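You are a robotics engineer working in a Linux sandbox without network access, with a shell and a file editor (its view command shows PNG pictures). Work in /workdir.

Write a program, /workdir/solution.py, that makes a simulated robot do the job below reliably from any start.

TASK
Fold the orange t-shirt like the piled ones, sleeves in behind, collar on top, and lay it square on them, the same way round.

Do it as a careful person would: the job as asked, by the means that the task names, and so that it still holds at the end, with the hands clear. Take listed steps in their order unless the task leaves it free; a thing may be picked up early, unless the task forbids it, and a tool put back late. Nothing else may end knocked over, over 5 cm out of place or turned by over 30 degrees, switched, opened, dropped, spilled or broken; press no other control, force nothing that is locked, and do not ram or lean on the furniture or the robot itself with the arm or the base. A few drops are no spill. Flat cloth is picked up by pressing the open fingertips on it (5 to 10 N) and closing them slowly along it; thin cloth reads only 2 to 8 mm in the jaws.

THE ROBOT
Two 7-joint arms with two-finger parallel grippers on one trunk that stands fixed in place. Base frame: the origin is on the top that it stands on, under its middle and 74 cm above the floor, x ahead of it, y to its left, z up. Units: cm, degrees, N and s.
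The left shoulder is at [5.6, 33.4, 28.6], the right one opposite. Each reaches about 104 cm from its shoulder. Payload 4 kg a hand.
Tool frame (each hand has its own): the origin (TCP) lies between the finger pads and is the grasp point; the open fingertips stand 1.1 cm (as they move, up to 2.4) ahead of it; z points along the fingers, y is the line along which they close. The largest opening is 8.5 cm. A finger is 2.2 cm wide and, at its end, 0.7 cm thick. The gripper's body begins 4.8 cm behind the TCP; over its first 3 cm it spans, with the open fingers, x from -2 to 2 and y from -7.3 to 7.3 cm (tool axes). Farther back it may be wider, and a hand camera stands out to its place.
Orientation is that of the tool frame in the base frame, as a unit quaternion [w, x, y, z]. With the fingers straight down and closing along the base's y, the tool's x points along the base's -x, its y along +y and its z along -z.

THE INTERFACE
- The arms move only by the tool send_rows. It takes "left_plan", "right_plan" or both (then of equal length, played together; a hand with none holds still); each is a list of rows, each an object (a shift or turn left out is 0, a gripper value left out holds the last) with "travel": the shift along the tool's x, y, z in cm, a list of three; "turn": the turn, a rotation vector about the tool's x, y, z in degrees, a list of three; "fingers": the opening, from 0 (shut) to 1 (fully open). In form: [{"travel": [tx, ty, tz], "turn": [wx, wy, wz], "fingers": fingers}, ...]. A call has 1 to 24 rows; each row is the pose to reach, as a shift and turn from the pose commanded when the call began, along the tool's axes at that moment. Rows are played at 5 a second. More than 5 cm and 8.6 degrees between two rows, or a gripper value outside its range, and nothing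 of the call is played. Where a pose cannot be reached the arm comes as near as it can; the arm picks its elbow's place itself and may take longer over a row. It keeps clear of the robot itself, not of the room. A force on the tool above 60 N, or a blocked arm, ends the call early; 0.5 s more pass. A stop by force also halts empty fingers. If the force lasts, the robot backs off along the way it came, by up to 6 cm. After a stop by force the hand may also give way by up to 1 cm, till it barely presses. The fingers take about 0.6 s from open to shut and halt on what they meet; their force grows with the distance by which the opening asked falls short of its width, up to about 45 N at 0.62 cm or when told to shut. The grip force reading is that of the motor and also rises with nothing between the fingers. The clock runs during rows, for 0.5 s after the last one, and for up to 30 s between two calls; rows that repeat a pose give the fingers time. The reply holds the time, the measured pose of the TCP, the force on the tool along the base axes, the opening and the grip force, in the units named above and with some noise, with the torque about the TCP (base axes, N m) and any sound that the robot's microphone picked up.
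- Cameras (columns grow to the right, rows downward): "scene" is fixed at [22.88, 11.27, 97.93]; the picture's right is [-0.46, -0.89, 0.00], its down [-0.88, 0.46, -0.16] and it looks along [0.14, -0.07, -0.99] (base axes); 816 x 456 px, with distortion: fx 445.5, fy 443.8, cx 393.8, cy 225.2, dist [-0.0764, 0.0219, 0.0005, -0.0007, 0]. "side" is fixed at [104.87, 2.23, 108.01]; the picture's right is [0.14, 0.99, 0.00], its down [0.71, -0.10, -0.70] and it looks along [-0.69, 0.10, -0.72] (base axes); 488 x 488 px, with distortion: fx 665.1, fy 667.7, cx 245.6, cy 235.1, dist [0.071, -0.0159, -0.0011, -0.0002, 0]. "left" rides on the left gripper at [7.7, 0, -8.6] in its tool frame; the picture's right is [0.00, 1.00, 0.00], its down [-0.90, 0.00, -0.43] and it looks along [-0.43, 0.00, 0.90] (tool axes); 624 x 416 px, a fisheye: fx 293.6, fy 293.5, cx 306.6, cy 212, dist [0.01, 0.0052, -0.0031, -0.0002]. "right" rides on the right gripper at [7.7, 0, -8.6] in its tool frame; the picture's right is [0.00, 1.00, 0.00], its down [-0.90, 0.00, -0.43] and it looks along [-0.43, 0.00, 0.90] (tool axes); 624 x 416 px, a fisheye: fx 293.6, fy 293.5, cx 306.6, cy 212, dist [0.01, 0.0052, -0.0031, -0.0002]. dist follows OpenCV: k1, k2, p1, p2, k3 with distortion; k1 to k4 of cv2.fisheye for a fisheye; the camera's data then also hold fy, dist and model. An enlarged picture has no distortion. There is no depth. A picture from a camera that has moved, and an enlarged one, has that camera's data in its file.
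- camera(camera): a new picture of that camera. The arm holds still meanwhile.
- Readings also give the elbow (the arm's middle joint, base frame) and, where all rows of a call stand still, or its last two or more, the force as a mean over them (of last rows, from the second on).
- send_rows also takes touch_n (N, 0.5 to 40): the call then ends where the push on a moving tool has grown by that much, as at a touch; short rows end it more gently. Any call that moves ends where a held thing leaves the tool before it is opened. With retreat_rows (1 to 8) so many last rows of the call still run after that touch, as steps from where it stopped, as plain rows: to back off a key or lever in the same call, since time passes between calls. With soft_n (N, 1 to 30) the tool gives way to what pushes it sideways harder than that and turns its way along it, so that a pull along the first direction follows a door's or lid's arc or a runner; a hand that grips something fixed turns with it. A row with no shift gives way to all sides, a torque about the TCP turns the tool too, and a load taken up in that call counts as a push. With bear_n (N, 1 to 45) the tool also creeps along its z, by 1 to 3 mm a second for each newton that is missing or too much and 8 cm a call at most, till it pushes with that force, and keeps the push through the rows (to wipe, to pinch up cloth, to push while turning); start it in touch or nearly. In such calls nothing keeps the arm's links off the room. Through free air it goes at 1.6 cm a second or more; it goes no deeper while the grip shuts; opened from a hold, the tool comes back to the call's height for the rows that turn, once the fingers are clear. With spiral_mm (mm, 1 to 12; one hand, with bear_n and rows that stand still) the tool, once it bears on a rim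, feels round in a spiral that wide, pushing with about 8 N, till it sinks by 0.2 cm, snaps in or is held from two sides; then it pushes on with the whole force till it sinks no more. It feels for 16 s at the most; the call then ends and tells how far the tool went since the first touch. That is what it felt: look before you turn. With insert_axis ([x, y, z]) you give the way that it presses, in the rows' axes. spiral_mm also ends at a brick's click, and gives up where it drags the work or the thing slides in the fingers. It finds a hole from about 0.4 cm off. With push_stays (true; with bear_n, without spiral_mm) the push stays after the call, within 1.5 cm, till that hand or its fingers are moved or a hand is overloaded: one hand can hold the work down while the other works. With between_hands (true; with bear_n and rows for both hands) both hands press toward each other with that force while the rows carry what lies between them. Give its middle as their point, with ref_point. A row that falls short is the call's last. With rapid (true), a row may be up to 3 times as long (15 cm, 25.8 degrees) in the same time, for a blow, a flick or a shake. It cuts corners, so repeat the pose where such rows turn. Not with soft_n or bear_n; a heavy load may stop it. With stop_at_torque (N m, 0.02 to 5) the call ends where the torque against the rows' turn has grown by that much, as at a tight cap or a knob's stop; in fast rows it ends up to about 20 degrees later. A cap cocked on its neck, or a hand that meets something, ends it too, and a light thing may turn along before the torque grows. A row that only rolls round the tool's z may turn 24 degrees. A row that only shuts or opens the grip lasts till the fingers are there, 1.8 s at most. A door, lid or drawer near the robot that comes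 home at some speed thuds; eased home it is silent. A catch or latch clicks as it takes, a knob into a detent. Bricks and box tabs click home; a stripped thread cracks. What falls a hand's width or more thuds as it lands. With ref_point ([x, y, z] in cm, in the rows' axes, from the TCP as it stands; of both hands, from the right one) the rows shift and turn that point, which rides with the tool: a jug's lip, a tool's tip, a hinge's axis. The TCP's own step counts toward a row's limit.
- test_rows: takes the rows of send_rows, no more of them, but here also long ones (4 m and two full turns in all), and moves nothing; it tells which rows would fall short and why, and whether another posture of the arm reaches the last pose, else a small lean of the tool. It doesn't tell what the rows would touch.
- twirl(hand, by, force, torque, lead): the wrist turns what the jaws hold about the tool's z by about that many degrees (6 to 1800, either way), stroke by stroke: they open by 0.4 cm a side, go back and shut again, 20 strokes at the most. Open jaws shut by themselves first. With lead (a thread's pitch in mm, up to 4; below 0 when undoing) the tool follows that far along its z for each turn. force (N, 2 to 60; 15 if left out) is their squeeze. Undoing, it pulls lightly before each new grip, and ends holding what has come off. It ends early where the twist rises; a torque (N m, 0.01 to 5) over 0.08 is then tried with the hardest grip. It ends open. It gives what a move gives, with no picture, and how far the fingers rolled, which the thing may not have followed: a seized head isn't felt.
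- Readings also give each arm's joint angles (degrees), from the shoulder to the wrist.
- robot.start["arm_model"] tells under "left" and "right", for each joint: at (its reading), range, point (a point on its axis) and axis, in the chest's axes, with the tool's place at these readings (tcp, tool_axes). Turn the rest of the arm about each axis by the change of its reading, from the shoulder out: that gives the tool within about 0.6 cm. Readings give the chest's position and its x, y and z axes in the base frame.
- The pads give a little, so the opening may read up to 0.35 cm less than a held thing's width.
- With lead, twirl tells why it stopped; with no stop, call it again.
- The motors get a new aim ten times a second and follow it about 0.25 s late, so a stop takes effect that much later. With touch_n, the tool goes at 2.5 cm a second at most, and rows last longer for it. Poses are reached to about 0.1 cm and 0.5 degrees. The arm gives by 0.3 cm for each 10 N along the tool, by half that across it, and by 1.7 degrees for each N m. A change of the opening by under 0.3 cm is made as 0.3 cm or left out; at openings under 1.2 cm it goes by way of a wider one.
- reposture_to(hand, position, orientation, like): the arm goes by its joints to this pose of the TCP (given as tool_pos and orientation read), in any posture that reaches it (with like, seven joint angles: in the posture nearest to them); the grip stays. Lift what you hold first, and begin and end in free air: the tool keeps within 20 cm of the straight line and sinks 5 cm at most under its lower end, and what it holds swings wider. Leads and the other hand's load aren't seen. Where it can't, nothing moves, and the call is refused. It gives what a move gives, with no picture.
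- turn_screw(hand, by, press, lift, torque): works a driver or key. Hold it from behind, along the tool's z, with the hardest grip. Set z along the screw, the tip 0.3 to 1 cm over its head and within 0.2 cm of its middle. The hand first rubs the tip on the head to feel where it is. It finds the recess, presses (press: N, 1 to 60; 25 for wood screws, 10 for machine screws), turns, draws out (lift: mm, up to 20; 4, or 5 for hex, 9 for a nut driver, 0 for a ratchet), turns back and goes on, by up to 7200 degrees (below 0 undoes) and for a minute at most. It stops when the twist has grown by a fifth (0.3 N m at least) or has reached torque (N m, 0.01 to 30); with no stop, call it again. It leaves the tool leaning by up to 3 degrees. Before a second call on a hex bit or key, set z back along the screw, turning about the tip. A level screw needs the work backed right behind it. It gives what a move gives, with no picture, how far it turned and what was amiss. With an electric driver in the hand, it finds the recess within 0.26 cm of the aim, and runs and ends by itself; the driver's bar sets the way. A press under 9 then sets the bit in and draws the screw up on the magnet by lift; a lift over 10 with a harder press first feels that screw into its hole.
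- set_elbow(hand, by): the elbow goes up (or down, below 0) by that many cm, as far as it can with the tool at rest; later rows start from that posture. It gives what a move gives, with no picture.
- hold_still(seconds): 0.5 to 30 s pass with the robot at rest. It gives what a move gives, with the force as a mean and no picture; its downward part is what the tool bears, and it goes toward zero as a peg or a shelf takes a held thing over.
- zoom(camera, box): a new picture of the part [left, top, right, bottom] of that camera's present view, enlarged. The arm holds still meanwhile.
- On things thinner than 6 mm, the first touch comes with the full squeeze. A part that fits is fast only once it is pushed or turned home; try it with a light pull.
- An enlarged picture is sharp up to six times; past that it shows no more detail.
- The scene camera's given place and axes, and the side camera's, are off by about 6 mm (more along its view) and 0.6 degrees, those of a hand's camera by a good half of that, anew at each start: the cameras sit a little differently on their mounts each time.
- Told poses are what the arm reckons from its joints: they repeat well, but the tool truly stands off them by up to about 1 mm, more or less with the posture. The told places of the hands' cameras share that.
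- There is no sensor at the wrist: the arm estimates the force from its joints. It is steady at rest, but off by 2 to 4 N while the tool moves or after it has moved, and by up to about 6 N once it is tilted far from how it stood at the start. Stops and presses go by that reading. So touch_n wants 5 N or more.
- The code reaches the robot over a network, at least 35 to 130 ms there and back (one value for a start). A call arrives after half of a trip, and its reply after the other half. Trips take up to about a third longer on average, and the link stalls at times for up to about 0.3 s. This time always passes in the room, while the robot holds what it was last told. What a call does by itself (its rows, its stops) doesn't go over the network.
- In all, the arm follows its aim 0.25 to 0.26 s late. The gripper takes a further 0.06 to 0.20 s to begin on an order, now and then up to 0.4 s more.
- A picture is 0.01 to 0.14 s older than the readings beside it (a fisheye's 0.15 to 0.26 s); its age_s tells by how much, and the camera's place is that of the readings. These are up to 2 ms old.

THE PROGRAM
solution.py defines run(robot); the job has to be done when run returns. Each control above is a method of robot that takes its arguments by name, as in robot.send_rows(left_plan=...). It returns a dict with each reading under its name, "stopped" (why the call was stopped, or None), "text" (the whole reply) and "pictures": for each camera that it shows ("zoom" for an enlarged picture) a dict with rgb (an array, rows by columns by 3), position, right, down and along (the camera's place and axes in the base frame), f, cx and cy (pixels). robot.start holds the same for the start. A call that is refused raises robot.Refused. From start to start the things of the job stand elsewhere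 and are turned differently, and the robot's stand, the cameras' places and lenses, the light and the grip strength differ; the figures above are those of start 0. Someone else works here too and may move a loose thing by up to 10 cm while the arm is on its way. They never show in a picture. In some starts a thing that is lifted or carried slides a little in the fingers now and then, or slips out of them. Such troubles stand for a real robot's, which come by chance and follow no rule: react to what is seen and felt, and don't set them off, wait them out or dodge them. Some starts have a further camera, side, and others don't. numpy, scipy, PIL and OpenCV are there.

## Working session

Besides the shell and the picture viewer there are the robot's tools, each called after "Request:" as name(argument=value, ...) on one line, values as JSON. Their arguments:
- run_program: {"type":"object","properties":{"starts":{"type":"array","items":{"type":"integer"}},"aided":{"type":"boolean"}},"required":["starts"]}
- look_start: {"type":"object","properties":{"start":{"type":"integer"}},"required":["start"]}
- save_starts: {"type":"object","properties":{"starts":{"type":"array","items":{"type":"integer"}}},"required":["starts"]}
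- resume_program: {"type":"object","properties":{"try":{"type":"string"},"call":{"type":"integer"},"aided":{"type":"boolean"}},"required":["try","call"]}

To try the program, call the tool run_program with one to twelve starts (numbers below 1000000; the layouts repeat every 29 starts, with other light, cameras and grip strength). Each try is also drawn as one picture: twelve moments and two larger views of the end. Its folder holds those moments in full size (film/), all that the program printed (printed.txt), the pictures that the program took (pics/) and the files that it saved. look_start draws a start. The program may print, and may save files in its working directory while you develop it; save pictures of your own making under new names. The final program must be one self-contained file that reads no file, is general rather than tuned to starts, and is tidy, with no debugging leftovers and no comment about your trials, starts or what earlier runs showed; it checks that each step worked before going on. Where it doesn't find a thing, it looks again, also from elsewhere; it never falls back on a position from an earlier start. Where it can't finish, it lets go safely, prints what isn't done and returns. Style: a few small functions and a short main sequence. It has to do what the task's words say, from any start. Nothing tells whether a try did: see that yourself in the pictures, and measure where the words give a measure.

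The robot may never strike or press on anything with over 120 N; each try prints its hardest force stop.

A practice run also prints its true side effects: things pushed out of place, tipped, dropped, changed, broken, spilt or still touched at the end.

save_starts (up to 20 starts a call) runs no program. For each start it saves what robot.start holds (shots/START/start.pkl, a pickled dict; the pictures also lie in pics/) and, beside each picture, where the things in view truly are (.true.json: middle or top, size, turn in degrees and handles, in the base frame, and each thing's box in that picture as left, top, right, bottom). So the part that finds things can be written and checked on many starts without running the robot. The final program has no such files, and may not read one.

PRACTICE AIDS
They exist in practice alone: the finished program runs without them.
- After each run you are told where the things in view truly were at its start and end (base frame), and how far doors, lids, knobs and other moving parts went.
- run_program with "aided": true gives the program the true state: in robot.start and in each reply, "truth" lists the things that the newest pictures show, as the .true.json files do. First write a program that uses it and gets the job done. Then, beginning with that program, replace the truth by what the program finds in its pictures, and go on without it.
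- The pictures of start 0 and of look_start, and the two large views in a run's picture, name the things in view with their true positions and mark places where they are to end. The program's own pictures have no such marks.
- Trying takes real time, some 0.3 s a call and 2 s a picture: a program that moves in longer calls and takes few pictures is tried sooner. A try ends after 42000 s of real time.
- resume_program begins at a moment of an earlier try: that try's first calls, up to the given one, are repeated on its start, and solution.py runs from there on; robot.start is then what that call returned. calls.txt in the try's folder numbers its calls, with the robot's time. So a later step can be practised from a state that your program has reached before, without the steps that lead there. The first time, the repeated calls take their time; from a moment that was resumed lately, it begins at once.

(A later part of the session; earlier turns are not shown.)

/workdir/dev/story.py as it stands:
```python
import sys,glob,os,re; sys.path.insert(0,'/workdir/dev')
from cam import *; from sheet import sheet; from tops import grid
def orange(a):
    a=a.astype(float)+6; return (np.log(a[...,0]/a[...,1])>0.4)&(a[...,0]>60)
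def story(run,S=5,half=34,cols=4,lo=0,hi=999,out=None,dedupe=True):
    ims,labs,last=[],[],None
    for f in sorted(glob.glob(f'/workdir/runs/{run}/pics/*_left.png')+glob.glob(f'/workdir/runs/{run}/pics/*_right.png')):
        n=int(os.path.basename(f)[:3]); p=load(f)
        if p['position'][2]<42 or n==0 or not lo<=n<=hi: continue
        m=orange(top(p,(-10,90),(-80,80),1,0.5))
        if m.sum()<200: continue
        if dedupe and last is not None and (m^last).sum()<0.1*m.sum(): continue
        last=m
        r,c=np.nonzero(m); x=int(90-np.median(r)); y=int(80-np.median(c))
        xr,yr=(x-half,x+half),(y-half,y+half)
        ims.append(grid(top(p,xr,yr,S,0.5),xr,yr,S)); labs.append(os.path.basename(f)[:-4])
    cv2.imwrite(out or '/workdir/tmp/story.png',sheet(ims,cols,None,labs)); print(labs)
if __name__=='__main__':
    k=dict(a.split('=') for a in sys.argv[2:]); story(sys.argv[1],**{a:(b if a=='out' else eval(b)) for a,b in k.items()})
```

View /workdir/tmp/a.png

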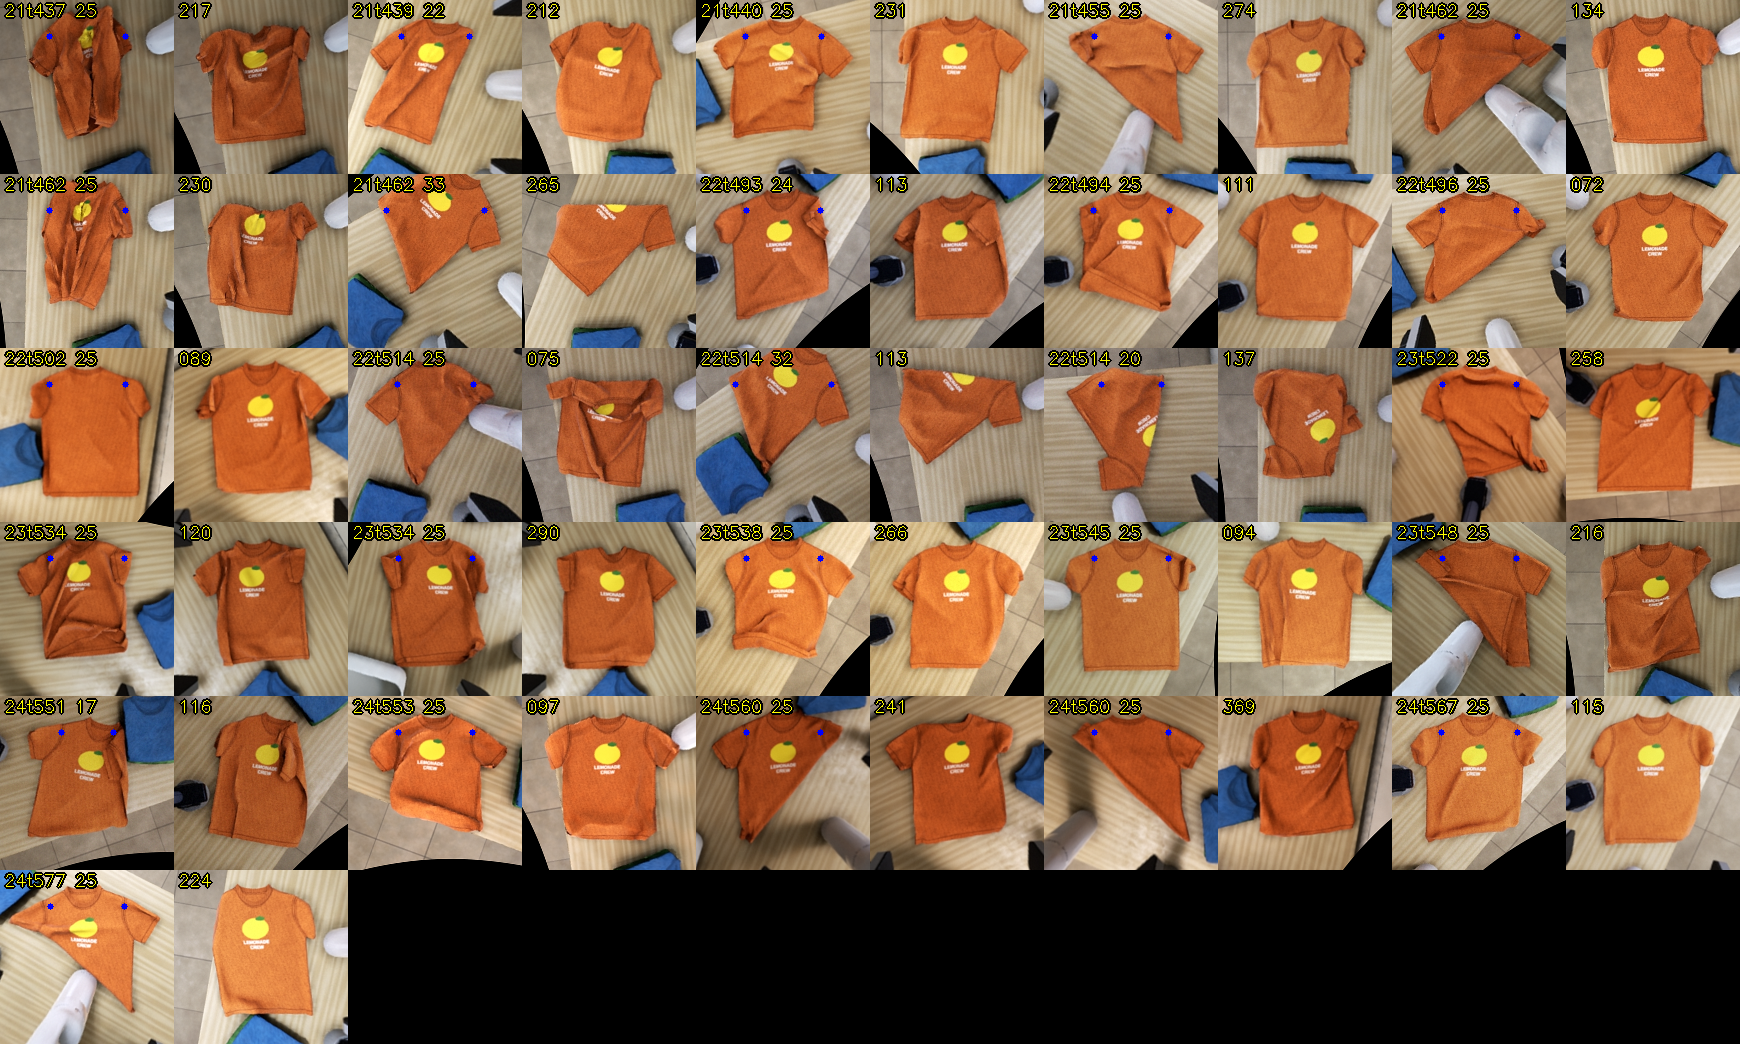

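```bash
cd /workdir && sed -n 1,360p src/d_job.py
```

```text
# ---------------------------------------------------------------- places

FOLD, TAPER = 8.4, 0.2  # a side is lifted that far from the middle: a little less at the collar, more at the hem
STRIP = 9.2  # how far from the middle that fold ends up
COLLAR_END, WAIST, HEM_END = -3.9, -22.8, -39.5  # where along its length the shirt is pinched for folding
HANGING = 4  # the stop of a route at which the cloth hangs ready to be laid
ELBOW_ROOM = 25  # how far a hand keeps from its arm's base on the way there

# Points all over the flat shirt, and over the shirt as it is trailed by one hand and laid down by two.
BODY = np.r_[NECK, -NECK, -2 + 10j, -2 - 10j,
             np.add.outer(np.linspace(SHOULDER.real, HEM.real, 6), np.linspace(-1j, 1j, 4) * HEM.imag).flat]
SLEEVES = np.array([-7 + 18j, -14 + 21j, -7 - 18j, -14 - 21j])
TRAILED = np.add.outer([-8j, 0, 8j], [-12, -22, -32, -41, -48]).ravel()
OPENED = np.r_[trace([22j, -14 + 20j, -29 + 14j, -31, -30 - 15j, -21 - 17j, -22j], 7),
               np.add.outer([-2, -15], [-9j, 0, 9j]).flat]


class Scene:
    """The table and the pile as last seen, and the sites at which the shirt could be folded."""

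    def __init__(self, pictures):
        top, self.foreign = find_table(pictures)
        self.edge, self.pile, self.pile_seen_whole, self.folding = depth_in(top), None, False, None
        self.clear = self.clearance()

    def clearance(self):
        taken = self.foreign | (np.abs(MAP[..., None] - FOOTINGS) < 6).any(2)
        return -depth_in(taken | self.on_pile(MAP))

    def on_pile(self, places, margin=0.5):
        if not self.pile:
            return np.zeros(np.shape(places), bool)
        return (np.abs(xy(self.pile.frame.local(places))) < np.array(self.pile[1:]) / 2 + margin).all(-1)

    def place_pile(self, pile):
        moved = not self.pile or abs(pile.frame.origin - self.pile.frame.origin) > 2
        self.pile = pile
        self.clear = self.clearance()
        if moved:
            self.folding = folding_sites(self)

    def note_pile(self, picture):
        """Take the pile's place from a picture; tell if it shows that, or shows the pile where it was."""
        view = read_view(picture, PILE_TOP - 1.2)
        if area(view.blue) < 200:
            return False
        pile, whole = find_pile(view)
        if whole or not self.pile_seen_whole:
            self.place_pile(pile)
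            self.pile_seen_whole = whole
        return whole or self.pile_seen_whole and self.on_pile(MAP[view.blue], 1.2).mean() > 0.95

    def note_use(self, site):
        """Make a site for folding a little dearer, so that a second attempt tends to differ; give it back."""
        sites, costs = self.folding
        costs += 3 * (np.abs(sites.origin - site.origin)[:, 0] < 4)
        return site

    def sites(self):
        """All the frames worth trying on the table, in a column."""
        spots = MAP[::10, ::10][(self.edge[::10, ::10] > 0) & (self.clear[::10, ::10] > 0)]
        spots = spots[(spots.real > 8) & (np.abs(spots) < 70)]
        return Frame(*(grid.reshape(-1, 1) for grid in np.meshgrid(spots, heading(np.arange(0, 360, 10)))))

    def brink(self, places, margin):
        """How badly each row of places lacks that margin to the table's edge."""
        return ((over(margin - lookup(self.edge, places)) / 3) ** 2).sum(-1)

    def crowding(self, places, overhang=1.0):
        """How badly cloth at each row of places would hang over the edge or lie against something."""
        return overhang * self.brink(places, 1) + ((over(2.5 - lookup(self.clear, places)) / 2) ** 2).sum(-1)

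    def aloof(self, places):
        """How far each row of places is from the best site for folding."""
        sites, costs = self.folding
        return ((np.abs(places - sites.world(WAIST)[np.argmin(costs)]) / 11) ** 2).sum(-1)

    def straying(self, places, height):
        """How badly a hand at these places would leave the free part of the table."""
        off = over(4 - lookup(self.edge, places))
        if np.ndim(height) or height >= LOW:
            return (np.minimum(off, over(np.abs(places) - 55)) / 2) ** 2
        clear = lookup(self.clear, places)
        return ((off + over(5 - clear) + 3 * over(3.5 - clear) + over(np.abs(places) - 58) / 2) / 2) ** 2

    def effort(self, left, right, height=0):
        """How awkward it is to have the hands at each row of places."""
        return (pair_cost(left, right) + self.straying(left, height) + self.straying(right, height)).sum(-1)


def promising(sites, costs, apart=9):
    """The sites with their costs, cheapest first, leaving out those much like an earlier one."""
    while np.isfinite(costs).any():
        k = np.argmin(costs)
        site = Frame(sites.origin[k, 0], sites.ahead[k, 0])
        yield costs[k], site
        alike = (np.abs(sites.origin - site.origin) < apart) & (np.abs(sites.ahead - site.ahead) < apart / 22)
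        costs = np.where(alike[:, 0], np.inf, costs)


def choose_site(sites, costs, planner, tries=4):
    """The best of a few promising sites once the ways there are planned: the cost, the site and the ways."""
    results = []
    for guess, site in itertools.islice(promising(sites, costs), tries):
        if results and guess + 1.5 > cheapest(results)[0]:
            break
        cost, ways = planner(site)
        results.append((guess + cost, site, ways))
    return cheapest(results)


def laying_stops(length, drag, spare=3):
    """Distances along a site and heights by which hanging cloth of that length is laid down on it."""
    shares = np.array([0.96, 0.72, 0.48, 0.24])
    along = np.r_[-length - drag - 2, -(length + drag) * shares, -2, 0]
    return along, np.r_[length + spare, length * shares + 0.5, 3.5, 1]


def route(hold, toward, site, stops, turn):
    """Places, angles and heights from a hold, up over the cloth that lies toward that side, to the stops at a site."""
    along, heights = stops
    peeled, shares = hold.origin + toward * heights[0] / 4, np.array([0, 1 / 3, 2 / 3])
    places = np.r_[hold.origin, peeled + shares * (site.world(along[0]) - peeled), site.world(along)]
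    angles = bearing(hold.ahead) + turn * np.r_[0, shares, np.ones(len(along))]
    return places, angles, np.r_[0, 0.7 * heights[0], heights[0] + 2.5, heights[0] + 2.5, heights]


def solo_ways(hold, site, stops, twist):
    """The two ways for one hand to carry cloth by a hold, turning it either way round."""
    turn = wrap(bearing(site.ahead / hold.ahead) + twist)
    routes = [route(hold, -hold.ahead, site, stops, turn + more) for more in (0, -360 * np.sign(turn))]
    return [make_pose(places, heights, angles) for places, angles, heights in routes]


def pair_ways(hold, toward, site, stops, left, widening=1):
    """Ways for two hands that carry cloth by the places left and -left of a hold, without crossing."""
    start, end = (wrap(bearing(frame.ahead * left / 1j)) for frame in (hold, site))
    places, angles, heights = route(hold, toward, site, stops, end - start)
    offsets = left * np.where(np.arange(len(places)) > HANGING, widening, 1) * heading(angles)
    for base, offset in zip(BASE.values(), (offsets, -offsets)):
        from_base = (places + offset - base)[1:HANGING]
        places[1:HANGING] += over(ELBOW_ROOM - np.abs(from_base)) * unit(from_base)
    return {hand: make_pose(places + offset, heights, angles + 90) for hand, offset in zip(HANDS, (offsets, -offsets))}


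def carrying_cost(scene, sites, stops, left):
    along, heights = (values[[0, 2, 3, 4]] for values in stops)
    return (0.7 * scene.effort(sites.world(along + left), sites.world(along - left), heights)
            + scene.effort(sites.world(left), sites.world(-left)))


def tucking_cost(scene, sites):
    """How awkward it would be to tuck in the sides of a shirt that lies at these sites."""
    collars, hems = (sites.world(end + FOLD * np.array([1j, -1j])) for end in (COLLAR_END, HEM_END))
    return np.minimum(scene.effort(collars, hems), scene.effort(hems, collars))


def lying_cost(scene, sites):
    return scene.crowding(sites.world(BODY)) + scene.crowding(sites.world(SLEEVES), 0.2)


def folding_cost(scene, site):
    """How awkward it would be to fold a shirt that lies at a site, and to pile it."""
    piling, _ = plan_piling(scene.pile.frame, Frame(site.world(WAIST), site.ahead))
    return piling + tucking_cost(scene, site)


def folding_sites(scene):
    """A column of good sites to fold the shirt at, and their costs."""
    sites, left = scene.sites(), 7j * np.sign(scene.pile.frame.ahead.real)
    guesses = tucking_cost(scene, sites) + lying_cost(scene, sites)
    guesses += scene.effort(sites.world(WAIST + left), sites.world(WAIST - left))
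    shortlist = [site for _, site in itertools.islice(promising(sites, guesses, 5), 80)]
    sites = Frame(*np.transpose(shortlist)[..., None])
    return sites, lying_cost(scene, sites) + [folding_cost(scene, site) for site in shortlist]


# ---------------------------------------------------------------- looking

SURVEY = (43 + 26j, 43 - 26j)


def look_pose(hand, place, height=46):
    outward = unit(place - BASE[hand])
    distance = np.clip(abs(place - BASE[hand]), 20, 60)
    lean = np.clip(distance - 27, 0, 12)
    return make_pose(BASE[hand] + (distance + 7 - lean) * outward, height, bearing(outward), lean * outward)


def look_at(rig, place):
    """A picture of a place from the nearer hand, with the other one out of the way."""
    hand, other = sorted(HANDS, key=lambda hand: abs(place - BASE[hand]))
    rig.travel({hand: look_pose(hand, place), other: rest_pose(other)}, 8.5)
    rig.unwind(33)
    return rig.picture(hand)


def survey(rig):
    """Raise both hands and take stock of the table: the scene, and roughly where the shirt lies."""
    for hand, place in zip(HANDS, SURVEY):
        rig.settle(hand, look_pose(hand, place, 48))
    pictures = [rig.picture(hand) for hand in HANDS]
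    views, scene = [read_view(picture) for picture in pictures], Scene(pictures)
    shirt, blue = max((view.shirt for view in views), key=area), max((view.blue for view in views), key=area)
    look_for_pile(rig, scene, MAP[blue].mean() if blue.any() else 30)
    if not scene.pile:
        raise Impasse("the pile is nowhere to be seen")
    return scene, Frame(21 + (MAP[shirt].mean() if shirt.any() else 30), 1)


def look_for_pile(rig, scene, guess):
    """Look at the pile from one place after another; tell if its place is then certain."""
    return any(scene.note_pile(look_at(rig, place)) for place in (guess, guess + 8j, guess - 8j, *SURVEY))


def look_for_shirt(rig, guess, height=0.4):
    """A view of the whole shirt, looked for at a guess first."""
    for place in (guess, *SURVEY, 25, 20 + 55j, 20 - 55j) * 2:
        for looks_left in (2, 1, 0):
            view = read_view(look_at(rig, place), height)
            if area(view.shirt) < 100:
                break
            middle, cut_off = MAP[view.shirt].mean(), area(morph(view.shirt, cv2.MORPH_DILATE, 1) & ~view.seen)
            if not looks_left or cut_off < 4 or cut_off < 15 and abs(middle - place) < 6:
                return view
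            place = middle
    raise Impasse("the shirt is nowhere to be seen")


# ---------------------------------------------------------------- handling

# The fingers are set on the cloth with an opening and a force, and may sink further as they close.
Pinch = namedtuple("Pinch", "gape press sink")
LIGHT, FIRM, DEEP = Pinch(3, 6, 0), Pinch(3.5, 6, 0.2), Pinch(6, 10, 0)  # for a heap, a flat shirt and a folded one
RUB = 0.34 * np.array([1, -0.5, 0.5, -0.5, 0.5])


def pinch(rig, scene, ways, shirt, kind, outward=0):
    """Take hold where the low ways begin; after a miss or a thin catch, more firmly and further into the cloth.

    If it is told which way is outward, the finger on the inner side stays put, so the cloth does too.
    """
    grips = {hand: way[0] for hand, way in ways.items() if way[0, 2] < LOW}
    axes = {hand: heading(grip[3] + 90) for hand, grip in grips.items()}
    shifts = {hand: make_pose(axis * (outward / axis).real * kind.gape / 2, 0, 0) for hand, axis in axes.items()}
    for extra, least_catch in ((0, 0.18), (1.5, 0.18), (3, 0.12)):
        landings = {hand: landing(scene, shirt, grip, extra) + shifts[hand]
                    for hand, grip in grips.items() if hand not in rig.holding}
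        firmness = Pinch(min(kind.gape + extra, DEEP.gape), min(kind.press + extra, DEEP.press), kind.sink)
        if extra:
            rig.move({hand: raised(rig.pose(hand), np.array([0, 3])) for hand in landings}, firmness.gape)
        else:
            hover_over(rig, shirt, ways, landings, firmness.gape)
        press_and_close(rig, landings, shifts, firmness)
        rig.holding.update(hand for hand in landings if rig.holds(hand, least_catch))
        if len(rig.holding) == len(grips):
            return
    rig.holding.update(grips)
    raise Setback("the fingers caught no cloth")


def landing(scene, shirt, grip, further_in):
    """The pose in which the open fingertips are about to touch the cloth at a grip."""
    shift = further_in * unit(MAP[shirt].mean() - place_of(grip))
    floor = PILE_TOP * scene.on_pile(place_of(grip) + shift, 1)
    return grip + make_pose(shift, floor + 1.1 * np.sin(np.radians(np.hypot(*grip[4:]))), 0)


def hover_over(rig, shirt, ways, landings, gape):
    """Bring the hands over their landings, and see that the shirt still lies there."""
    rig.travel({hand: raised(landings[hand], HOVER) if hand in landings else ways[hand][0] for hand in ways}, gape)
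    rig.unwind()
    for hand, pose in landings.items():
        view = read_view(rig.picture(hand), pose[2] + 0.4)
        near = view.seen & (np.abs(MAP - place_of(pose)) < 7)
        if area(near & (view.shirt != shirt)) > 0.25 * area(near):
            raise Setback("the shirt has been moved")


def press_and_close(rig, landings, shifts, kind):
    """Set the open fingertips on the cloth and close them slowly along it, rubbing a little."""
    rig.move({hand: [raised(pose, 2)] for hand, pose in landings.items()})
    for hand, pose in landings.items():
        rig.move({hand: [raised(pose, -pose[2] - 1)]}, touch_n=kind.press)
    shares = np.array([0.2, 0.4, 0.6, 0.85, 0.85])[:, None]
    ways = {hand: rig.pose(hand) - shares * shifts[hand] + make_pose(RUB * heading(pose[3]), -kind.sink, 0)
            for hand, pose in landings.items()}
    rig.move(ways, np.r_[np.linspace(kind.gape, 1.3, 4)[1:], 0, 0])


def check_held(rig):
    if not all(map(rig.holds, rig.holding)):
        raise Setback("the shirt has slipped from the fingers")


def carry(rig, ways, first=1, last=None, step=4.4):
    """Lead the hands through that part of their ways with the cloth held; if held up, settle the arms and go on."""
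    for _ in range(2):
        rest = {hand: way[first:last] for hand, way in ways.items()}
        arrived = rig.move(rest, step=step)
        check_held(rig)
        if arrived:
            return
        rig.unwind(15)
        first += np.argmin(sum(np.linalg.norm((rest[hand] - rig.pose(hand))[:, :3], axis=1) for hand in rest))
    raise Setback("a hand was held up")


def hang(rig, ways):
    carry(rig, ways, 1, HANGING + 1)
    rig.unwind(60)


def let_go(rig, onward=0, opening=2.5):
    """Open the hands, stroke the pinched edge flat along that way, and lift them."""
    poses = {hand: rig.pose(hand) for hand in rig.holding}
    rig.holding.clear()
    stroke = make_pose(np.array([0, 0.5, 1, 1]) * onward, [0, 0.2, 0.8, HOVER], 0)
    rig.glide({hand: pose + stroke for hand, pose in poses.items()}, opening)


def put_down(rig, scene):
    """Lower cloth that still hangs in the air, by one hand, on the freest part of the table."""
    carriers = [hand for hand in HANDS if hand in rig.holding and rig.holds(hand) and rig.pose(hand)[2] > 18]
    for hand in carriers[:1]:
        costs = (over(15 - np.minimum(scene.edge - 3, scene.clear)) + reach_cost(hand, MAP)
                 + scene.aloof(MAP[..., None]))
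        free = MAP.flat[np.argmin(costs)]
        _, ways = plan_ways({hand: make_pose(free, [50, 30, LOW], bearing(free - BASE[hand]))})
        rig.glide({each: make_pose(place_of(rig.pose(each)), [45], rig.pose(each)[3]) for each in rig.holding})
        rig.holding = {hand}
        rig.travel({each: way[0] for each, way in ways.items()}, 2.5)
        carry(rig, ways)


@contextlib.contextmanager
def recovering(rig, scene):
    """Try something; after a setback, say so and get the hands free."""
    try:
        yield
    except (Setback, rig.robot.Refused) as setback:
        print("Setback:", setback)
        with contextlib.suppress(Setback, rig.robot.Refused):
            put_down(rig, scene)
        if rig.holding:
            let_go(rig)


# ---------------------------------------------------------------- spreading

NEAR_INSET, FAR_INSET = 2, 5  # how far inside its ends the trailed shirt is held
TWISTS = (50, -40, 140)  # how far the hanging shirt is turned before it is trailed, round by round
Grip = namedtuple("Grip", "along across inset")  # where two hands hold the flat shirt, and how far inside its edge
BY_HEM, BY_SHOULDERS, BY_NECK = Grip(-39.2, 13.3, 3), Grip(-6.7, 12.5, 3), Grip(-2.7, 5.8, 2.5)


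def outermost(scene, shirt, score):
    """The frame at the point of the outline with the best score, among those that fingers can be set on."""
```

```bash
cd /workdir && sed -n 360,710p src/d_job.py
```

```text
    """The frame at the point of the outline with the best score, among those that fingers can be set on."""
    ring = outline(shirt)
    hindrance = 4 * over(2.5 - lookup(scene.edge, ring)) + 2 * over(1.5 - lookup(scene.clear, ring))
    return corner_at(shirt, ring[np.argmax(score(ring) - hindrance)])


def broad_corner(scene, shirt):
    middle, rounded = MAP[shirt].mean(), depth_in(morph(shirt, cv2.MORPH_OPEN, 3))
    return outermost(scene, shirt, lambda ring: np.abs(ring - middle) + 0.8 * lookup(rounded, ring))


def next_corner(scene, shirt, held, rounds):
    """A corner to try: after a round that failed, the far end of that round or else one that was not held."""
    if not held:
        return broad_corner(scene, shirt)
    if rounds % 3:
        return outermost(scene, shirt, lambda ring: np.abs(ring - held[0]) - np.abs(ring - held[1]) / 2)
    middle = MAP[shirt].mean()
    return outermost(scene, shirt, lambda ring: np.abs(ring - middle) - over(12 - np.abs(ring - np.c_[held])).sum(0))


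def draw_out(rig, scene, shirt, corner, twist):
    """Lift the shirt by a corner and trail it along the table; give the frame of that corner."""
    hold, sites, stops = Frame(corner.world(-NEAR_INSET), corner.ahead), scene.sites(), laying_stops(42, 6)
    ends = [sites.origin, sites.world(-39)]
    costs = scene.effort(*ends[::-1 if scene.pile.frame.ahead.real < 0 else 1]) + scene.crowding(sites.world(TRAILED))
    costs += 3 * scene.brink(sites.world(np.array([-24, -36, -48])), 14) + scene.aloof(sites.world(-22))
    stop_places, results = sites.world(stops[0][::2]), []
    for hand in HANDS:
        def planner(site):
            return cheapest([plan_ways({hand: way}, (0, -15, 15)) for way in solo_ways(hold, site, stops, twist)])

        carrying = reach_cost(hand, stop_places) + scene.straying(stop_places, stops[1][::2])
        results.append(choose_site(sites, costs + carrying.sum(1) + reach_cost(hand, hold.origin), planner))
    _, site, ways = cheapest(results)
    pinch(rig, scene, ways, shirt, LIGHT)
    hang(rig, ways)
    carry(rig, ways, HANGING + 1)
    let_go(rig)
    return site


def stretch(rig, scene, ways):
    """Draw the hands apart till the hanging cloth is taut, and fit the rest of their ways to that width."""
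    def apart():
        return abs(place_of(rig.pose("left") - rig.pose("right")))

    planned = place_of(ways["left"][-1] - ways["right"][-1])
    outward = make_pose(unit(planned) * (52 - apart()) / 2, 0, 0)
    rig.move({"left": [rig.pose("left") + outward], "right": [rig.pose("right") - outward]}, touch_n=5)
    rig.call("hold_still", seconds=0.5)
    check_held(rig)
    change, results = unit(planned) * (apart() - 1) - planned, []
    for share in (0.5, 0.25, 0.75, 0, 1):
        moved = {hand: make_pose(place_of(ways[hand]) + part * change, *ways[hand].T[2:4])[HANGING:]
                 for hand, part in zip(HANDS, (share, share - 1))}
        cost, moved = plan_ways(moved)
        results.append((cost + abs(share - 0.5) + scene.effort(*(place_of(moved[hand][-1:]) for hand in HANDS)), moved))
    return cheapest(results)[1]


def opening_cost(scene, sites, stops, nearward, leftward):
    """How awkward it is to lay the opened shirt at these sites, with its near end and the left hand to those sides."""
    shoulders = [sites.world(-8 + 22 * nearward), sites.world(-23 + 8 * nearward)]
    cloth = sites.world(OPENED.real + nearward * OPENED.imag)
    return (carrying_cost(scene, sites, stops, 23 * leftward) + scene.crowding(cloth) + scene.aloof(sites.world(-13))
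            + scene.effort(*shoulders[::1 if nearward == leftward else -1]) + 1.5 * nearward.imag)


def plan_opening(scene, near, far):
    """The best site and ways for laying the shirt down by the holds at its two ends."""
    span, sites, stops, results = near.origin - far.origin, scene.sites(), laying_stops(32, 3), []
    for nearward, leftward in itertools.product((1j, -1j), repeat=2):
        hold, left = Frame(far.origin + span / 2, unit(span) / nearward), leftward * abs(span) / 2

        def planner(site):
            ways = pair_ways(hold, 0, site, stops, left, 46 / abs(span))
            for hand, corner in zip(HANDS, (near, far) if nearward == leftward else (far, near)):
                ways[hand][0, 3] += np.clip(bearing((corner.ahead / span) ** 2) / 2, -45, 45)
            return plan_ways(ways, (0, -20, 20))

        if pair_cost(hold.world(left), hold.world(-left)) < pair_cost(hold.world(-left), hold.world(left)) + 3:
            turning = np.abs(sites.ahead - hold.ahead)[:, 0] ** 2 / 2
            results.append(choose_site(sites, opening_cost(scene, sites, stops, nearward, leftward) + turning, planner))
    return cheapest(results)[1:]


def open_out(rig, scene, trail):
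    """Take both ends of the trailed shirt, hang it taut and lay it down; give its likely frame and the places held."""
    shirt = look_for_shirt(rig, trail.world(-20)).shirt
    near = outermost(scene, shirt, lambda ring: trail.local(ring).real - np.abs(trail.local(ring).imag) / 4)
    far = outermost(scene, shirt, lambda ring: np.abs(ring - near.origin))
    near, far = Frame(near.world(-NEAR_INSET), near.ahead), Frame(far.world(-FAR_INSET), far.ahead)
    site, ways = plan_opening(scene, near, far)
    pinch(rig, scene, ways, shirt, LIGHT)
    rig.squeeze()
    hang(rig, ways)
    laying = stretch(rig, scene, ways)
    carry(rig, laying)
    let_go(rig, 2 * site.ahead)
    order = sorted(HANDS, key=lambda hand: abs(place_of(ways[hand][0]) - near.origin))
    return Frame(site.world(8), site.ahead), [place_of(laying[hand][-1]) for hand in order]


def edge_hold(scene, shirt, frame, grip):
    """A hold for two hands just inside the cloth's edge ahead of a frame, and the local place of its left end."""
    local = frame.local(MAP[morph(shirt, cv2.MORPH_OPEN, 1)])
    holds = frame.world(local - grip.inset)
    hindrance = (over(3 - np.abs(lookup(scene.clear, frame.world(local - 1)))) ** 2
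                 + over(4.2 - lookup(scene.edge, holds)) ** 2 + 4 * over(1.2 - lookup(depth_in(shirt), holds)) ** 2)
    score = local.real - 1.5 * hindrance
    left, right = (holds[np.argmax(score - 1.3 * np.abs(side * local.imag - grip.across))] for side in (1, -1))
    return Frame((left + right) / 2, unit(left - right) / 1j), 1j * abs(left - right) / 2


def spread(rig, scene, shirt, frame, grip, turn_over=False):
    """Lift the shirt by one end and lay it where it can be folded; give its likely frame, or None if out of reach."""
    from_middle = grip.along - HEM.real / 2
    end, (flats, folding), results = np.sign(from_middle), scene.folding, []
    hold, across = edge_hold(scene, shirt, Frame(frame.origin, end * frame.ahead), grip)
    outward, hold = hold.ahead, Frame(hold.origin, -hold.ahead if turn_over else hold.ahead)
    sites = Frame(flats.world(grip.along), end * flats.ahead)
    stops = laying_stops(abs(from_middle) - HEM.real / 2, 3, 5)
    for left in (across, -across):
        def planner(site):
            return plan_ways(pair_ways(hold, -outward, site, stops, left), (0, -25, 25, -55, 55))

        carrying = carrying_cost(scene, sites, stops, left) + pair_cost(hold.world(left), hold.world(-left))
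        results.append(choose_site(sites, folding + 0.3 * carrying, planner, 6))
    _, site, ways = cheapest(results)
    if not is_safe(ways):
        return None
    pinch(rig, scene, ways, shirt, FIRM, outward)
    hang(rig, ways)
    carry(rig, ways, HANGING + 1)
    let_go(rig, 4 * site.ahead)
    return scene.note_use(Frame(site.world(-end * grip.along), end * site.ahead))


def sleeves_aside(scene, shirt, frame):
    """Tell that no sleeve lies on the body: each one shows beside it, or hangs over the table's edge."""
    local = frame.local(MAP[shirt])
    return all(area((side * local.imag > HEM.imag + 1) & (local.real > WAIST)) > 9
               or lookup(scene.edge, frame.world(-12 + 18j * side)) < 1 for side in (1, -1))


def ready_to_fold(scene, view, frame, lifts):
    """Tell if the flat shirt lies face up and at a good enough site; less will do after several lifts."""
    return (area(view.printed) > 10 and (lifts > 2 or sleeves_aside(scene, view.shirt, frame))
            and folding_cost(scene, frame) < scene.folding[1].min() + 10 + 10 * lifts)


def ends_in_shape(scene, shirt, guess):
    """The grips at the shirt's ends that can be made out, each with its frame; and the frame of a flat shirt."""
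    skirt_misfit, skirt = likeliest_match(shirt, SKIRT, guess, scene.edge < 0.5)
    misfit, whole = match(shirt, SKIRT + YOKE)
    if skirt_misfit < 0.74 and misfit < 1:
        return [(BY_HEM, whole), (BY_SHOULDERS, whole)], whole if find_collar(shirt, whole)[0] < 0.9 else None
    upper_misfit, upper = match(shirt, YOKE, guess)
    if upper_misfit > 0.35 or abs(upper.origin - guess.origin) > 6:
        upper_misfit, upper = cheapest([match(shirt, edges) for edges in (UPPER_EDGE, mirrored(UPPER_EDGE))])
    return [(BY_HEM, skirt)] * int(skirt_misfit < 0.74) + [(BY_SHOULDERS, upper)] * int(upper_misfit < 0.73), None


def free_edge(shirt, held):
    """The frame of a shirt whose hem would run from the corner that hung lowest to the nearer place held."""
    ring = outline(shirt)
    lowest = ring[np.argmax(np.abs(((ring - held[0]) / (held[1] - held[0])).imag))]
    corner = ring[np.argmax(np.abs(ring - lowest) - 0.7 * np.abs(ring - min(held, key=lambda at: abs(at - lowest))))]
    ahead = 1j * unit(lowest - corner) * np.sign(((MAP[shirt].mean() - lowest) / (lowest - corner)).imag)
    return Frame((lowest + corner) / 2 - HEM.real * ahead, ahead)


def spread_by_any(rig, scene, view, ends):
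    """Spread the shirt by the first end in reach, turning it over if it lies face down; give the grip and its frame."""
    for grip, frame in ends:
        face_down = area(view.printed) < 1.5 and frame.local(MAP[view.shirt]).real.max() > -6
        laid = spread(rig, scene, view.shirt, frame, grip, face_down)
        if laid:
            return grip, laid
    return None, None


def lay_flat(rig, scene, guess):
    """Get the shirt to lie flat, face up, at a good site; give its frame, at the neck."""
    held, rounds, lifts, grip = [], 0, 0, None
    while rig.time() < TIME_LIMIT:
        view = look_for_shirt(rig, guess.world(-21))
        ends, flat = ends_in_shape(scene, view.shirt, guess)
        if flat:
            if ready_to_fold(scene, view, flat, lifts):
                return flat
        elif lifts > 3 or area(view.shirt) < 600:
            ends = []
        elif held and not lifts:
            ends.append((BY_HEM, free_edge(view.shirt, held)))
        else:
            ends.sort(key=lambda end: end[0] == grip)
        (grip, guess), lifts = spread_by_any(rig, scene, view, ends), lifts + 1
        if not grip:
            trail = draw_out(rig, scene, view.shirt, next_corner(scene, view.shirt, held, rounds), TWISTS[rounds % 3])
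            (guess, held), rounds, lifts = open_out(rig, scene, trail), rounds + 1, 0
    raise Impasse("the shirt would not lie flat")


# ---------------------------------------------------------------- folding

WAIST_GRIP, WIDE_GRIP = 5.5, 7  # how far from its middle the strip is held
NARROWEST = 15  # a strip that is narrower than this has folds in it
SLACK, ROLL = 0.4, 12  # while it hangs the hands close in and roll inward, which keeps the tucked sides in
LAST_STOP = -8.7  # where along the pile the waist is set down
ROUNDING = 1.1  # by how much a folded shirt is larger than its top looks


def shape(left, right):
    """The edges that show of a shirt that is that wide to either side of its middle."""
    hem = HEM.real + 1j * np.array([left, left, -right, -right]) + [17, 0, 0, 17]
    return [[-1.3 - 8j, *NECKLINE, -1.3 + 8j], hem]


def centred(shirt, frame):
    """The frame swung about the middle of the hem till it runs through that of the collar."""
    unlikeness, neck = find_collar(shirt, frame)
    return Frame(neck, unit(neck - frame.world(HEM.real))) if unlikeness < 1 else frame


def tuck(rig, scene, shirt, frame, side, drag):
    """Lift one fold line till the side beyond it hangs free, and lay the line back with that side underneath."""
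    outward, local = 1j * side * frame.ahead, frame.local(MAP[shirt])
    line = local.real[np.abs(local.imag - side * (FOLD - 1)) < 1]
    ends = min(np.percentile(line, 99.5) - 2.7, COLLAR_END + 1), line.min() + 2
    inward, heights = np.array([0, 4.2, 14, 7, -drag]), [0, 10.4, 16, 8, 1.2]
    ways = [make_pose(frame.world(end + 1j * side * fold) - inward * outward, heights, bearing(frame.ahead))
            for end, fold in zip(ends, (FOLD - TAPER, FOLD + TAPER))]
    _, ways = cheapest([plan_ways(dict(zip(order, ways)), (0, -12, 12)) for order in (HANDS, HANDS[::-1])])
    pinch(rig, scene, ways, shirt, FIRM)
    carry(rig, ways, 1, 3)
    carry(rig, ways, 3, step=3)
    let_go(rig, outward)


def piling_ways(pile, hold, grip):
    """The cost and the ways of bringing a strip onto the pile, held that far to either side of its waist's middle."""
    length, shares = -WAIST - 1, np.array([1, 1, 0.5, 0])
    stops = LAST_STOP + length * shares, PILE_TOP + length * shares + [3, 0, 1.2, 2.4]
    ways = pair_ways(hold, 0, pile, stops, 1j * grip * np.sign(pile.ahead.real))
    inward = np.r_[0, np.ones(len(shares) + 2), 0.5] * unit(place_of(ways["right"] - ways["left"]))
    closing_in = make_pose(SLACK * inward, 0, 0, ROLL * inward)
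    return plan_ways({"left": ways["left"] + closing_in, "right": ways["right"] - closing_in}, (0,), range(-40, 41, 10))


def plan_piling(pile, hold):
    """Like piling_ways, with the wide grip only where the hands need the room."""
    wide_cost, wide_ways = piling_ways(pile, hold, WIDE_GRIP)
    return cheapest([piling_ways(pile, hold, WAIST_GRIP), (wide_cost + 15, wide_ways)])


def pile_up(rig, scene, shirt, strip):
    """Lift the strip by its waist, so that it hangs doubled, and lay it on the pile with the collar half on top."""
    if not look_for_pile(rig, scene, scene.pile.frame.origin):
        raise Setback("the pile is not in full view")
    waist, local = strip.length / 2 + WAIST, strip.frame.local(MAP[shirt])
    middle = local.imag[np.abs(local.real - waist) < 2].mean()
    _, ways = plan_piling(scene.pile.frame, Frame(strip.frame.world(waist + 1j * middle), strip.frame.ahead))
    pinch(rig, scene, ways, shirt, DEEP)
    hang(rig, ways)
    carry(rig, ways, HANGING + 1, step=2.5)
    let_go(rig, -2.5 * scene.pile.frame.ahead, 3.5)


def fold_and_pile(rig, scene, frame):
    """Tuck both sides under, sleeves and all, till nothing stands out; then double the strip onto the pile."""
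    widths = {1: HEM.imag, -1: HEM.imag}
    for _ in range(6):
        shirt = look_for_shirt(rig, frame.world(-20), 0.6).shirt
        misfit, frame = match(shirt, shape(*widths.values()), frame)
        if misfit > 1.4 or area(shirt & (np.abs(frame.local(MAP).real - WAIST) < 2)) / 4 < NARROWEST:
            break
        frame = centred(shirt, frame)
        across = frame.local(MAP[shirt]).imag
        standing_out = [side for side in widths if (side * across).max() > STRIP + 1.6]
        with recovering(rig, scene):
            if not standing_out:
                return pile_up(rig, scene, shirt, box_round(shirt, frame.ahead))
            side = max(standing_out, key=widths.get)
            tuck(rig, scene, shirt, frame, side, drag=1 if widths[-side] > STRIP else 0)
            widths[side] = STRIP
    raise Setback("the shirt is out of shape")


def flaws_of(view, pile):
    """What may be amiss with the piled shirt, each as a share of what would still pass."""
    ring, beside = pile.frame.local(outline(view.shirt)), morph(view.shirt, cv2.MORPH_DILATE, 6)
    overhangs = np.array([xy(ring).max(0), -xy(ring).min(0)]) - (np.array(pile[1:]) + ROUNDING) / 2
    flanks = [side * ring.imag[(side * ring.imag > 5) & (np.abs(ring.real) < 9)] for side in (1, -1)]
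    unlikeness, neck = find_collar(view.shirt, Frame(pile.frame.world(pile.length / 2), pile.frame.ahead))
    middle = (ring.imag.min() + ring.imag.max()) / 2
    return {"its edges are off those of the pile": np.abs(overhangs).max() / 2.5,
            "its size is not that of the others": np.abs(overhangs.sum(0)).max() / 2.5,
            "something sticks out": max(flank.max() - np.median(flank) if len(flank) else 9 for flank in flanks) / 1.5,
            "it is not smooth": creasing(view, pile.frame) / 0.12,
            "it is not square": (1 - area(view.shirt) / np.ptp(xy(ring), axis=0).prod()) / 0.2,
            "its front and collar do not show on top": unlikeness if area(view.printed) > 20 else 9,
            "its collar is off the middle": abs(pile.frame.local(neck).imag - middle) / 2.5,
            "the pile shows beside it": area(view.blue & beside) / 70}


def inspect(rig, scene):
    """A view of the piled shirt, its worst flaw and how grave that is."""
    view = look_for_shirt(rig, scene.pile.frame.origin, PILE_TOP + 1.8)
    return view, *max(flaws_of(view, scene.pile).items(), key=lambda flaw: flaw[1])


# ---------------------------------------------------------------- the job

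FUSSY_TILL, LAST_REFOLD, TIME_LIMIT = 350, 900, 1400  # s; while there is time, only a clear pass will do


def do_job(rig):
    """Go through the steps, anew after a setback, till the shirt lies neatly on the pile."""
    scene = guess = None
    for _ in range(20):
        with recovering(rig, scene):
            if not scene:
                scene, guess = survey(rig)
                continue
            fold_and_pile(rig, scene, lay_flat(rig, scene, guess))
            view, flaw, gravity = inspect(rig, scene)
            if gravity < np.interp(rig.time(), [FUSSY_TILL, LAST_REFOLD], [0.8, 1]):
                return
            if rig.time() > LAST_REFOLD:
                raise Impasse("the shirt lies on the pile, but " + flaw)
            print("Folding again:", flaw)
            folded = box_round(view.shirt, scene.pile.frame.ahead).frame
            guess = spread(rig, scene, view.shirt, folded, BY_NECK) or Frame(folded.world(21), folded.ahead)
    raise Impasse("the shirt is not folded on the pile")


def run(robot):
    try:
        do_job(Rig(robot))
        print("The shirt lies folded on the pile.")
    except Impasse as reason:
        print("Not done:", reason)
```

```bash
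cd /workdir && cat tmp/q2.py; cat tmp/v.py; cat dev/variants.py; cat dev/harness.py 2>/dev/null || ls dev src
```

```text
import sys; sys.path.insert(0,'/workdir/dev'); sys.path.insert(0,'/workdir/tmp')
from k1 import *
O=pickle.load(open('/workdir/tmp/open.pkl','rb')); un=lambda b:np.unpackbits(b).reshape(S.MAP.shape)>0
PRINT=-13.4
CORE=np.add.outer(np.linspace(-4,-37,12),[-8j,-4j,0,4j,8j]).ravel()
BEYOND=np.add.outer([4,-46],[-6j,0,6j]).ravel()
def by_print(shirt,printed):
    ways=heading(np.arange(0,360,3))[:,None]; fr=S.Frame(S.MAP[printed].mean()-PRINT*ways,ways); D=S.depth_in(shirt)
    d=S.lookup(D,fr.world(CORE)); o=S.lookup(D,fr.world(BEYOND)); k=np.argmax(np.clip(d,-4,8).mean(1)-.5*np.maximum(o,-2).mean(1))
    return S.Frame(fr.origin[k,0],ways[k,0]),(d[k]>0).mean(),(d[k,:30]>0).mean(),o[k].max()
R=[]
for o in O:
    if o['pa']<10: continue
    sh,pr=un(o['shirt']),un(o['printed']); f,c,cu,out=by_print(sh,pr); wid=np.ptp(f.local(S.MAP[sh]).imag)
    flat=o['mis']<1 and o['sk']<.74 and o['collar']<.9 and abs(o['lem']-PRINT)<2.8
    prev=R[-1] if R and R[-1]['run']==o['run'] else None
    o.update(fr=f,c=c,cu=cu,out=out,flat=flat,col=S.find_collar(sh,f)[0],tucked=bool(prev and (prev['flat'] or prev['tucked']) and o['area']<prev['area'] and abs(prev['fr'].origin-f.origin)<9 and abs(prev['fr'].ahead-f.ahead)<.4)); R.append(o)
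R=[o for o in R if not o['flat'] and not o['tucked']]; R.sort(key=lambda o:-o['c']); print(len(R))
a,b=map(int,sys.argv[1:3]); ims=[];labs=[]
for o in R[a:b]:
    f=o['fr']; im=rect(load(o['f']),f.world(-20),f.ahead,.5,3,28); cv2.rectangle(im,(84-24,84-48),(84+24,84+51),(255,0,0),1); ims.append(im); labs.append('%.2f %.1f %.1f%s'%(o['c'],o['out'],o['col'],'H'*int(o['sk']<.74)))
cv2.imwrite('/workdir/tmp/a.png',sheet(ims,11,None,labs))
import sys; sys.path.insert(0,'/workdir/dev'); from variants import write
write({},int(sys.argv[1]),''.join(a+'\n' for a in sys.argv[2:]))
import sys,pickle; sys.path.insert(0,'/workdir/dev'); import build
def write(V,wall=5400,extra=''):
    T={}
    for i,v in V.items():
        s=pickle.load(open(f'/workdir/shots/{i}/start.pkl','rb')); T[tuple(s['left_tool_pos']+s['right_tool_pos'])]=v; print(i,'side' in s['pictures'],end='; ')
    assert len(T)==len(V)
    open('/workdir/solution.py','w').write(build.build('harness.py')+'WALL = %d\nVARIANTS = %r\n'%(wall,T)+extra)
import time as _time, sys as _sys
_LOG = open('log.txt', 'w'); _T0 = _time.time(); _N = [0]
def log(*a): _LOG.write(' '.join(map(str, a)) + '\n'); _LOG.flush()
def _r(v, n=1): return str(np.round(np.asarray(v, float), n).tolist()).replace(' ', '').replace('.0,', ',').replace('.0]', ']')
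def _c(z): return '(%.1f,%.1f)' % (np.real(z), np.imag(z))
def _where():
    f = _sys._getframe(2); st = []
    while f:
        if f.f_globals is globals() and not f.f_code.co_name.startswith(('_', '<')) and f.f_code.co_name not in ('call', 'move', 'run', 'picture'): st.append(f.f_code.co_name)
        f = f.f_back
    return '/'.join(st[::-1][-3:])
class _Out(BaseException): pass
_call = Rig.call
def _logged(self, control, **k):
    if _time.time() - _T0 > WALL and not self.holding: raise _Out()
    r = _call(self, control, **k); _N[0] += 1
    head = '%d t%.1f w%d %s %s' % (_N[0], self.state['time_s'], _time.time() - _T0, _where(), k.get('camera', ''))
    if control == 'camera':
        for t in r.get('truth') or []:
            if 'own_corners' in t: head += ' TRUTH own %s neck %s open %s top %s' % (_r(t['own_corners']), _r(t['neck']), t['lies_open'], t['top_z'])
    else:
        for h in HANDS:
            if h + '_plan' in k or k.get('hand') == h: head += ' | %s %s F%s w%s ff%.0f q%s' % (h[0], _r(self.pose(h)), _r(r[h + '_force'], 0), r[h + '_grip_width'], r[h + '_finger_force'], _r(r[h + '_joint angles'], 0))
        odd = [l for l in r['text'].split('\n') if l and not l.startswith(('left_', 'right_', 'chest', 'time', 'truth')) and 'joints allow' not in l]
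        if r['stopped'] or odd: head += ' !! %s %s' % (str(r['stopped'])[:110].replace('the force on the tool changed by as much as was asked; the commanded pose now', 'TOUCH'), str(odd)[:200] if not r['stopped'] else '')
    log(head); return r
Rig.call = _logged
def _spy(name, after):
    f = globals()[name]
    def _g(*a, **k):
        r = f(*a, **k); after(r, *a, **k); return r
    globals()[name] = _g
def _shots(r, rig, *a, **k):
    for c in ('scene', 'side'):
        if c in rig.robot.start['pictures']: rig.call('camera', camera=c)
_spy('carry', _shots)
_spy('match', lambda r, m, e, *a, **k: log('   match n%d %.2f at %s %.0f area %d' % (sum(map(len, e)), r[0], _c(r[1].origin), bearing(r[1].ahead), area(m))))
_spy('folding_sites', lambda r, *a: log('   folding min %.1f' % r[1].min()))
_spy('plan_piling', lambda r, *a: 'folding_sites' in _where() or log('   piling %.1f' % r[0]))
_spy('ready_to_fold', lambda r, sc, v, f, n: log('   ready', r, n, area(v.printed), sleeves_aside(sc, v.shirt, f), '%.1f' % tucking_cost(sc, f)))
_spy('choose_site', lambda r, *a: log('   site %.1f %s %.0f' % (r[0], _c(r[1].origin), bearing(r[1].ahead))))
_spy('find_pile', lambda r, *a: log('   pile', r[1], '%s %.1f %.1f x %.1f' % (_c(r[0].frame.origin), bearing(r[0].frame.ahead), r[0].length, r[0].width)))
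_spy('flaws_of', lambda r, *a: log('   flaws', {k.split()[-1] if k.startswith('it is') else k.split()[1]: round(float(x), 2) for k, x in r.items()}))
_spy('box_round', lambda r, *a: log('   box %s %.1f %.1f x %.1f' % (_c(r.frame.origin), bearing(r.frame.ahead), r.length, r.width)))
_pile_up = pile_up
WAISTS = []
def pile_up(rig, *a):
    v = WAISTS.pop(0) if WAISTS else {}; old = {k: globals()[k] for k in v}; globals().update(v); log('   WAIST', v)
    try: _pile_up(rig, *a)
    finally: globals().update(old)
    _shots(None, rig); log('   ALL', rig.call('camera', camera='scene').get('truth'))
_inspect = inspect
FORCE = 0
def inspect(*a):
    global FORCE
    view, flaw, gravity = _inspect(*a); FORCE -= 1
    return view, flaw, (gravity if FORCE < 0 else 2)
_spy('free_edge', lambda r, *a: log('   free_edge %s %.0f' % (_c(r.origin), bearing(r.ahead))))
_spy('is_safe', lambda r, *a: r or log('   PRINT unsafe'))
_print = print
def print(*a, **k):
    _print(*a, **k)
    if not k: log('   PRINT', *a)
_run = run
def run(robot):
    v = VARIANTS.get((*robot.start['left_tool_pos'], *robot.start['right_tool_pos']), {}); globals().update(v); log(v)
    try: _run(robot)
    except _Out: print('wall')
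    except Exception:
        import traceback; log(traceback.format_exc()); print('EXC')
WALL = 6000
VARIANTS = {}
```

```bash
cd /workdir && ls; ls -d */025_* 2>/dev/null | head -3; for r in 581 597 603; do echo == $r; cat $(ls -d */025_start$r)/printed.txt; done; cat tmp/k1.py; sed -n 1,60p dev/stories.py
```

```text
dev
pics
runs
shots
solution.py
src
start0
tmp
runs/025_start581
runs/025_start583
runs/025_start585
== 581
Setback: the shirt is out of shape
Folding again: something sticks out
Setback: the shirt has slipped from the fingers
Not done: the shirt would not lie flat
== 597
Setback: the shirt has been moved
Setback: the shirt has been moved
Folding again: something sticks out
Setback: a hand did not get to its place
Setback: a hand did not get to its place
Setback: a hand did not get to its place
Setback: a hand did not get to its place
Setback: a hand did not get to its place
Setback: a hand did not get to its place
Setback: a hand did not get to its place
Setback: a hand did not get to its place
Setback: a hand did not get to its place
Setback: a hand did not get to its place
Setback: a hand did not get to its place
Setback: a hand did not get to its place
Setback: a hand did not get to its place
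Setback: a hand did not get to its place
Setback: a hand did not get to its place
Setback: a hand did not get to its place
Not done: the shirt is not folded on the pile
== 603
Folding again: its size is not that of the others
Setback: a hand did not get to its place
Setback: a hand did not get to its place
Setback: a hand did not get to its place
Setback: a hand did not get to its place
Not done: the shirt lies on the pile, but it is not smooth
"""offline: table estimates and piled results of clean runs"""
import sys,glob,os,re,pickle; sys.path.insert(0,'/workdir/dev')
import mock; from fin import *
from multiprocessing import Pool
S=mock.load()
def pics(run): return [f for f in sorted(glob.glob(f'/workdir/runs/{run}/pics/*_left.png')+glob.glob(f'/workdir/runs/{run}/pics/*_right.png')) if not os.path.basename(f).startswith('000')]
def job(run):
    out=[]; pile=None
    for f in pics(run):
        p=load(f)
        if p['position'][2]<42: continue
        v=S.read_view(p,S.PILE_TOP-1.2)
        if S.area(v.blue)>200:
            b,whole=S.find_pile(v); d=abs(complex(*p['position'][:2])-b.frame.origin)
            if whole and (pile is None or d<20): pile=b
        elif pile and S.area(v.shirt)>200 and abs(S.MAP[v.shirt].mean()-pile.frame.origin)<5:
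            out.append(dict(run=run,f=f,est=[pile.frame.origin.real,pile.frame.origin.imag,S.bearing(pile.frame.ahead),pile.length,pile.width]))
    return out
if __name__=='__main__':
    runs=[os.path.basename(d) for d in sorted(glob.glob('/workdir/runs/%s*'%sys.argv[1]))]
    with Pool(2) as P: out=sum(P.map(job,runs,1),[])
    pickle.dump(out,open('/workdir/tmp/piled.pkl','wb')); ims=[];labs=[]
    for o in out:
        im=rect(load(o['f']),complex(*o['est'][:2]),heading(o['est'][2]),6,11,16); ims.append(boxes(im,11,16)); labs.append(o['run'][-3:]+' '+os.path.basename(o['f'])[:3])
    cv2.imwrite('/workdir/tmp/a.png',sheet(ims,5,None,labs))
import sys; sys.path.insert(0,'/workdir/dev')
from story import *
k=dict(S=2.7,half=34,cols=8,lo=9); out='/workdir/tmp/a.png'; ims=[]
for a in sys.argv[1:]:
    if a.startswith('out='): out=a[4:]
    elif '=' in a: k[a.split('=')[0]]=eval(a.split('=')[1])
for r in sys.argv[1:]:
    if '=' not in r: story(r,**k,out='/workdir/tmp/s.png'); ims.append(cv2.imread('/workdir/tmp/s.png'))
W=max(i.shape[1] for i in ims); cv2.imwrite(out,np.vstack([np.pad(i,((0,6),(0,W-i.shape[1]),(0,0))) for i in ims]))
```

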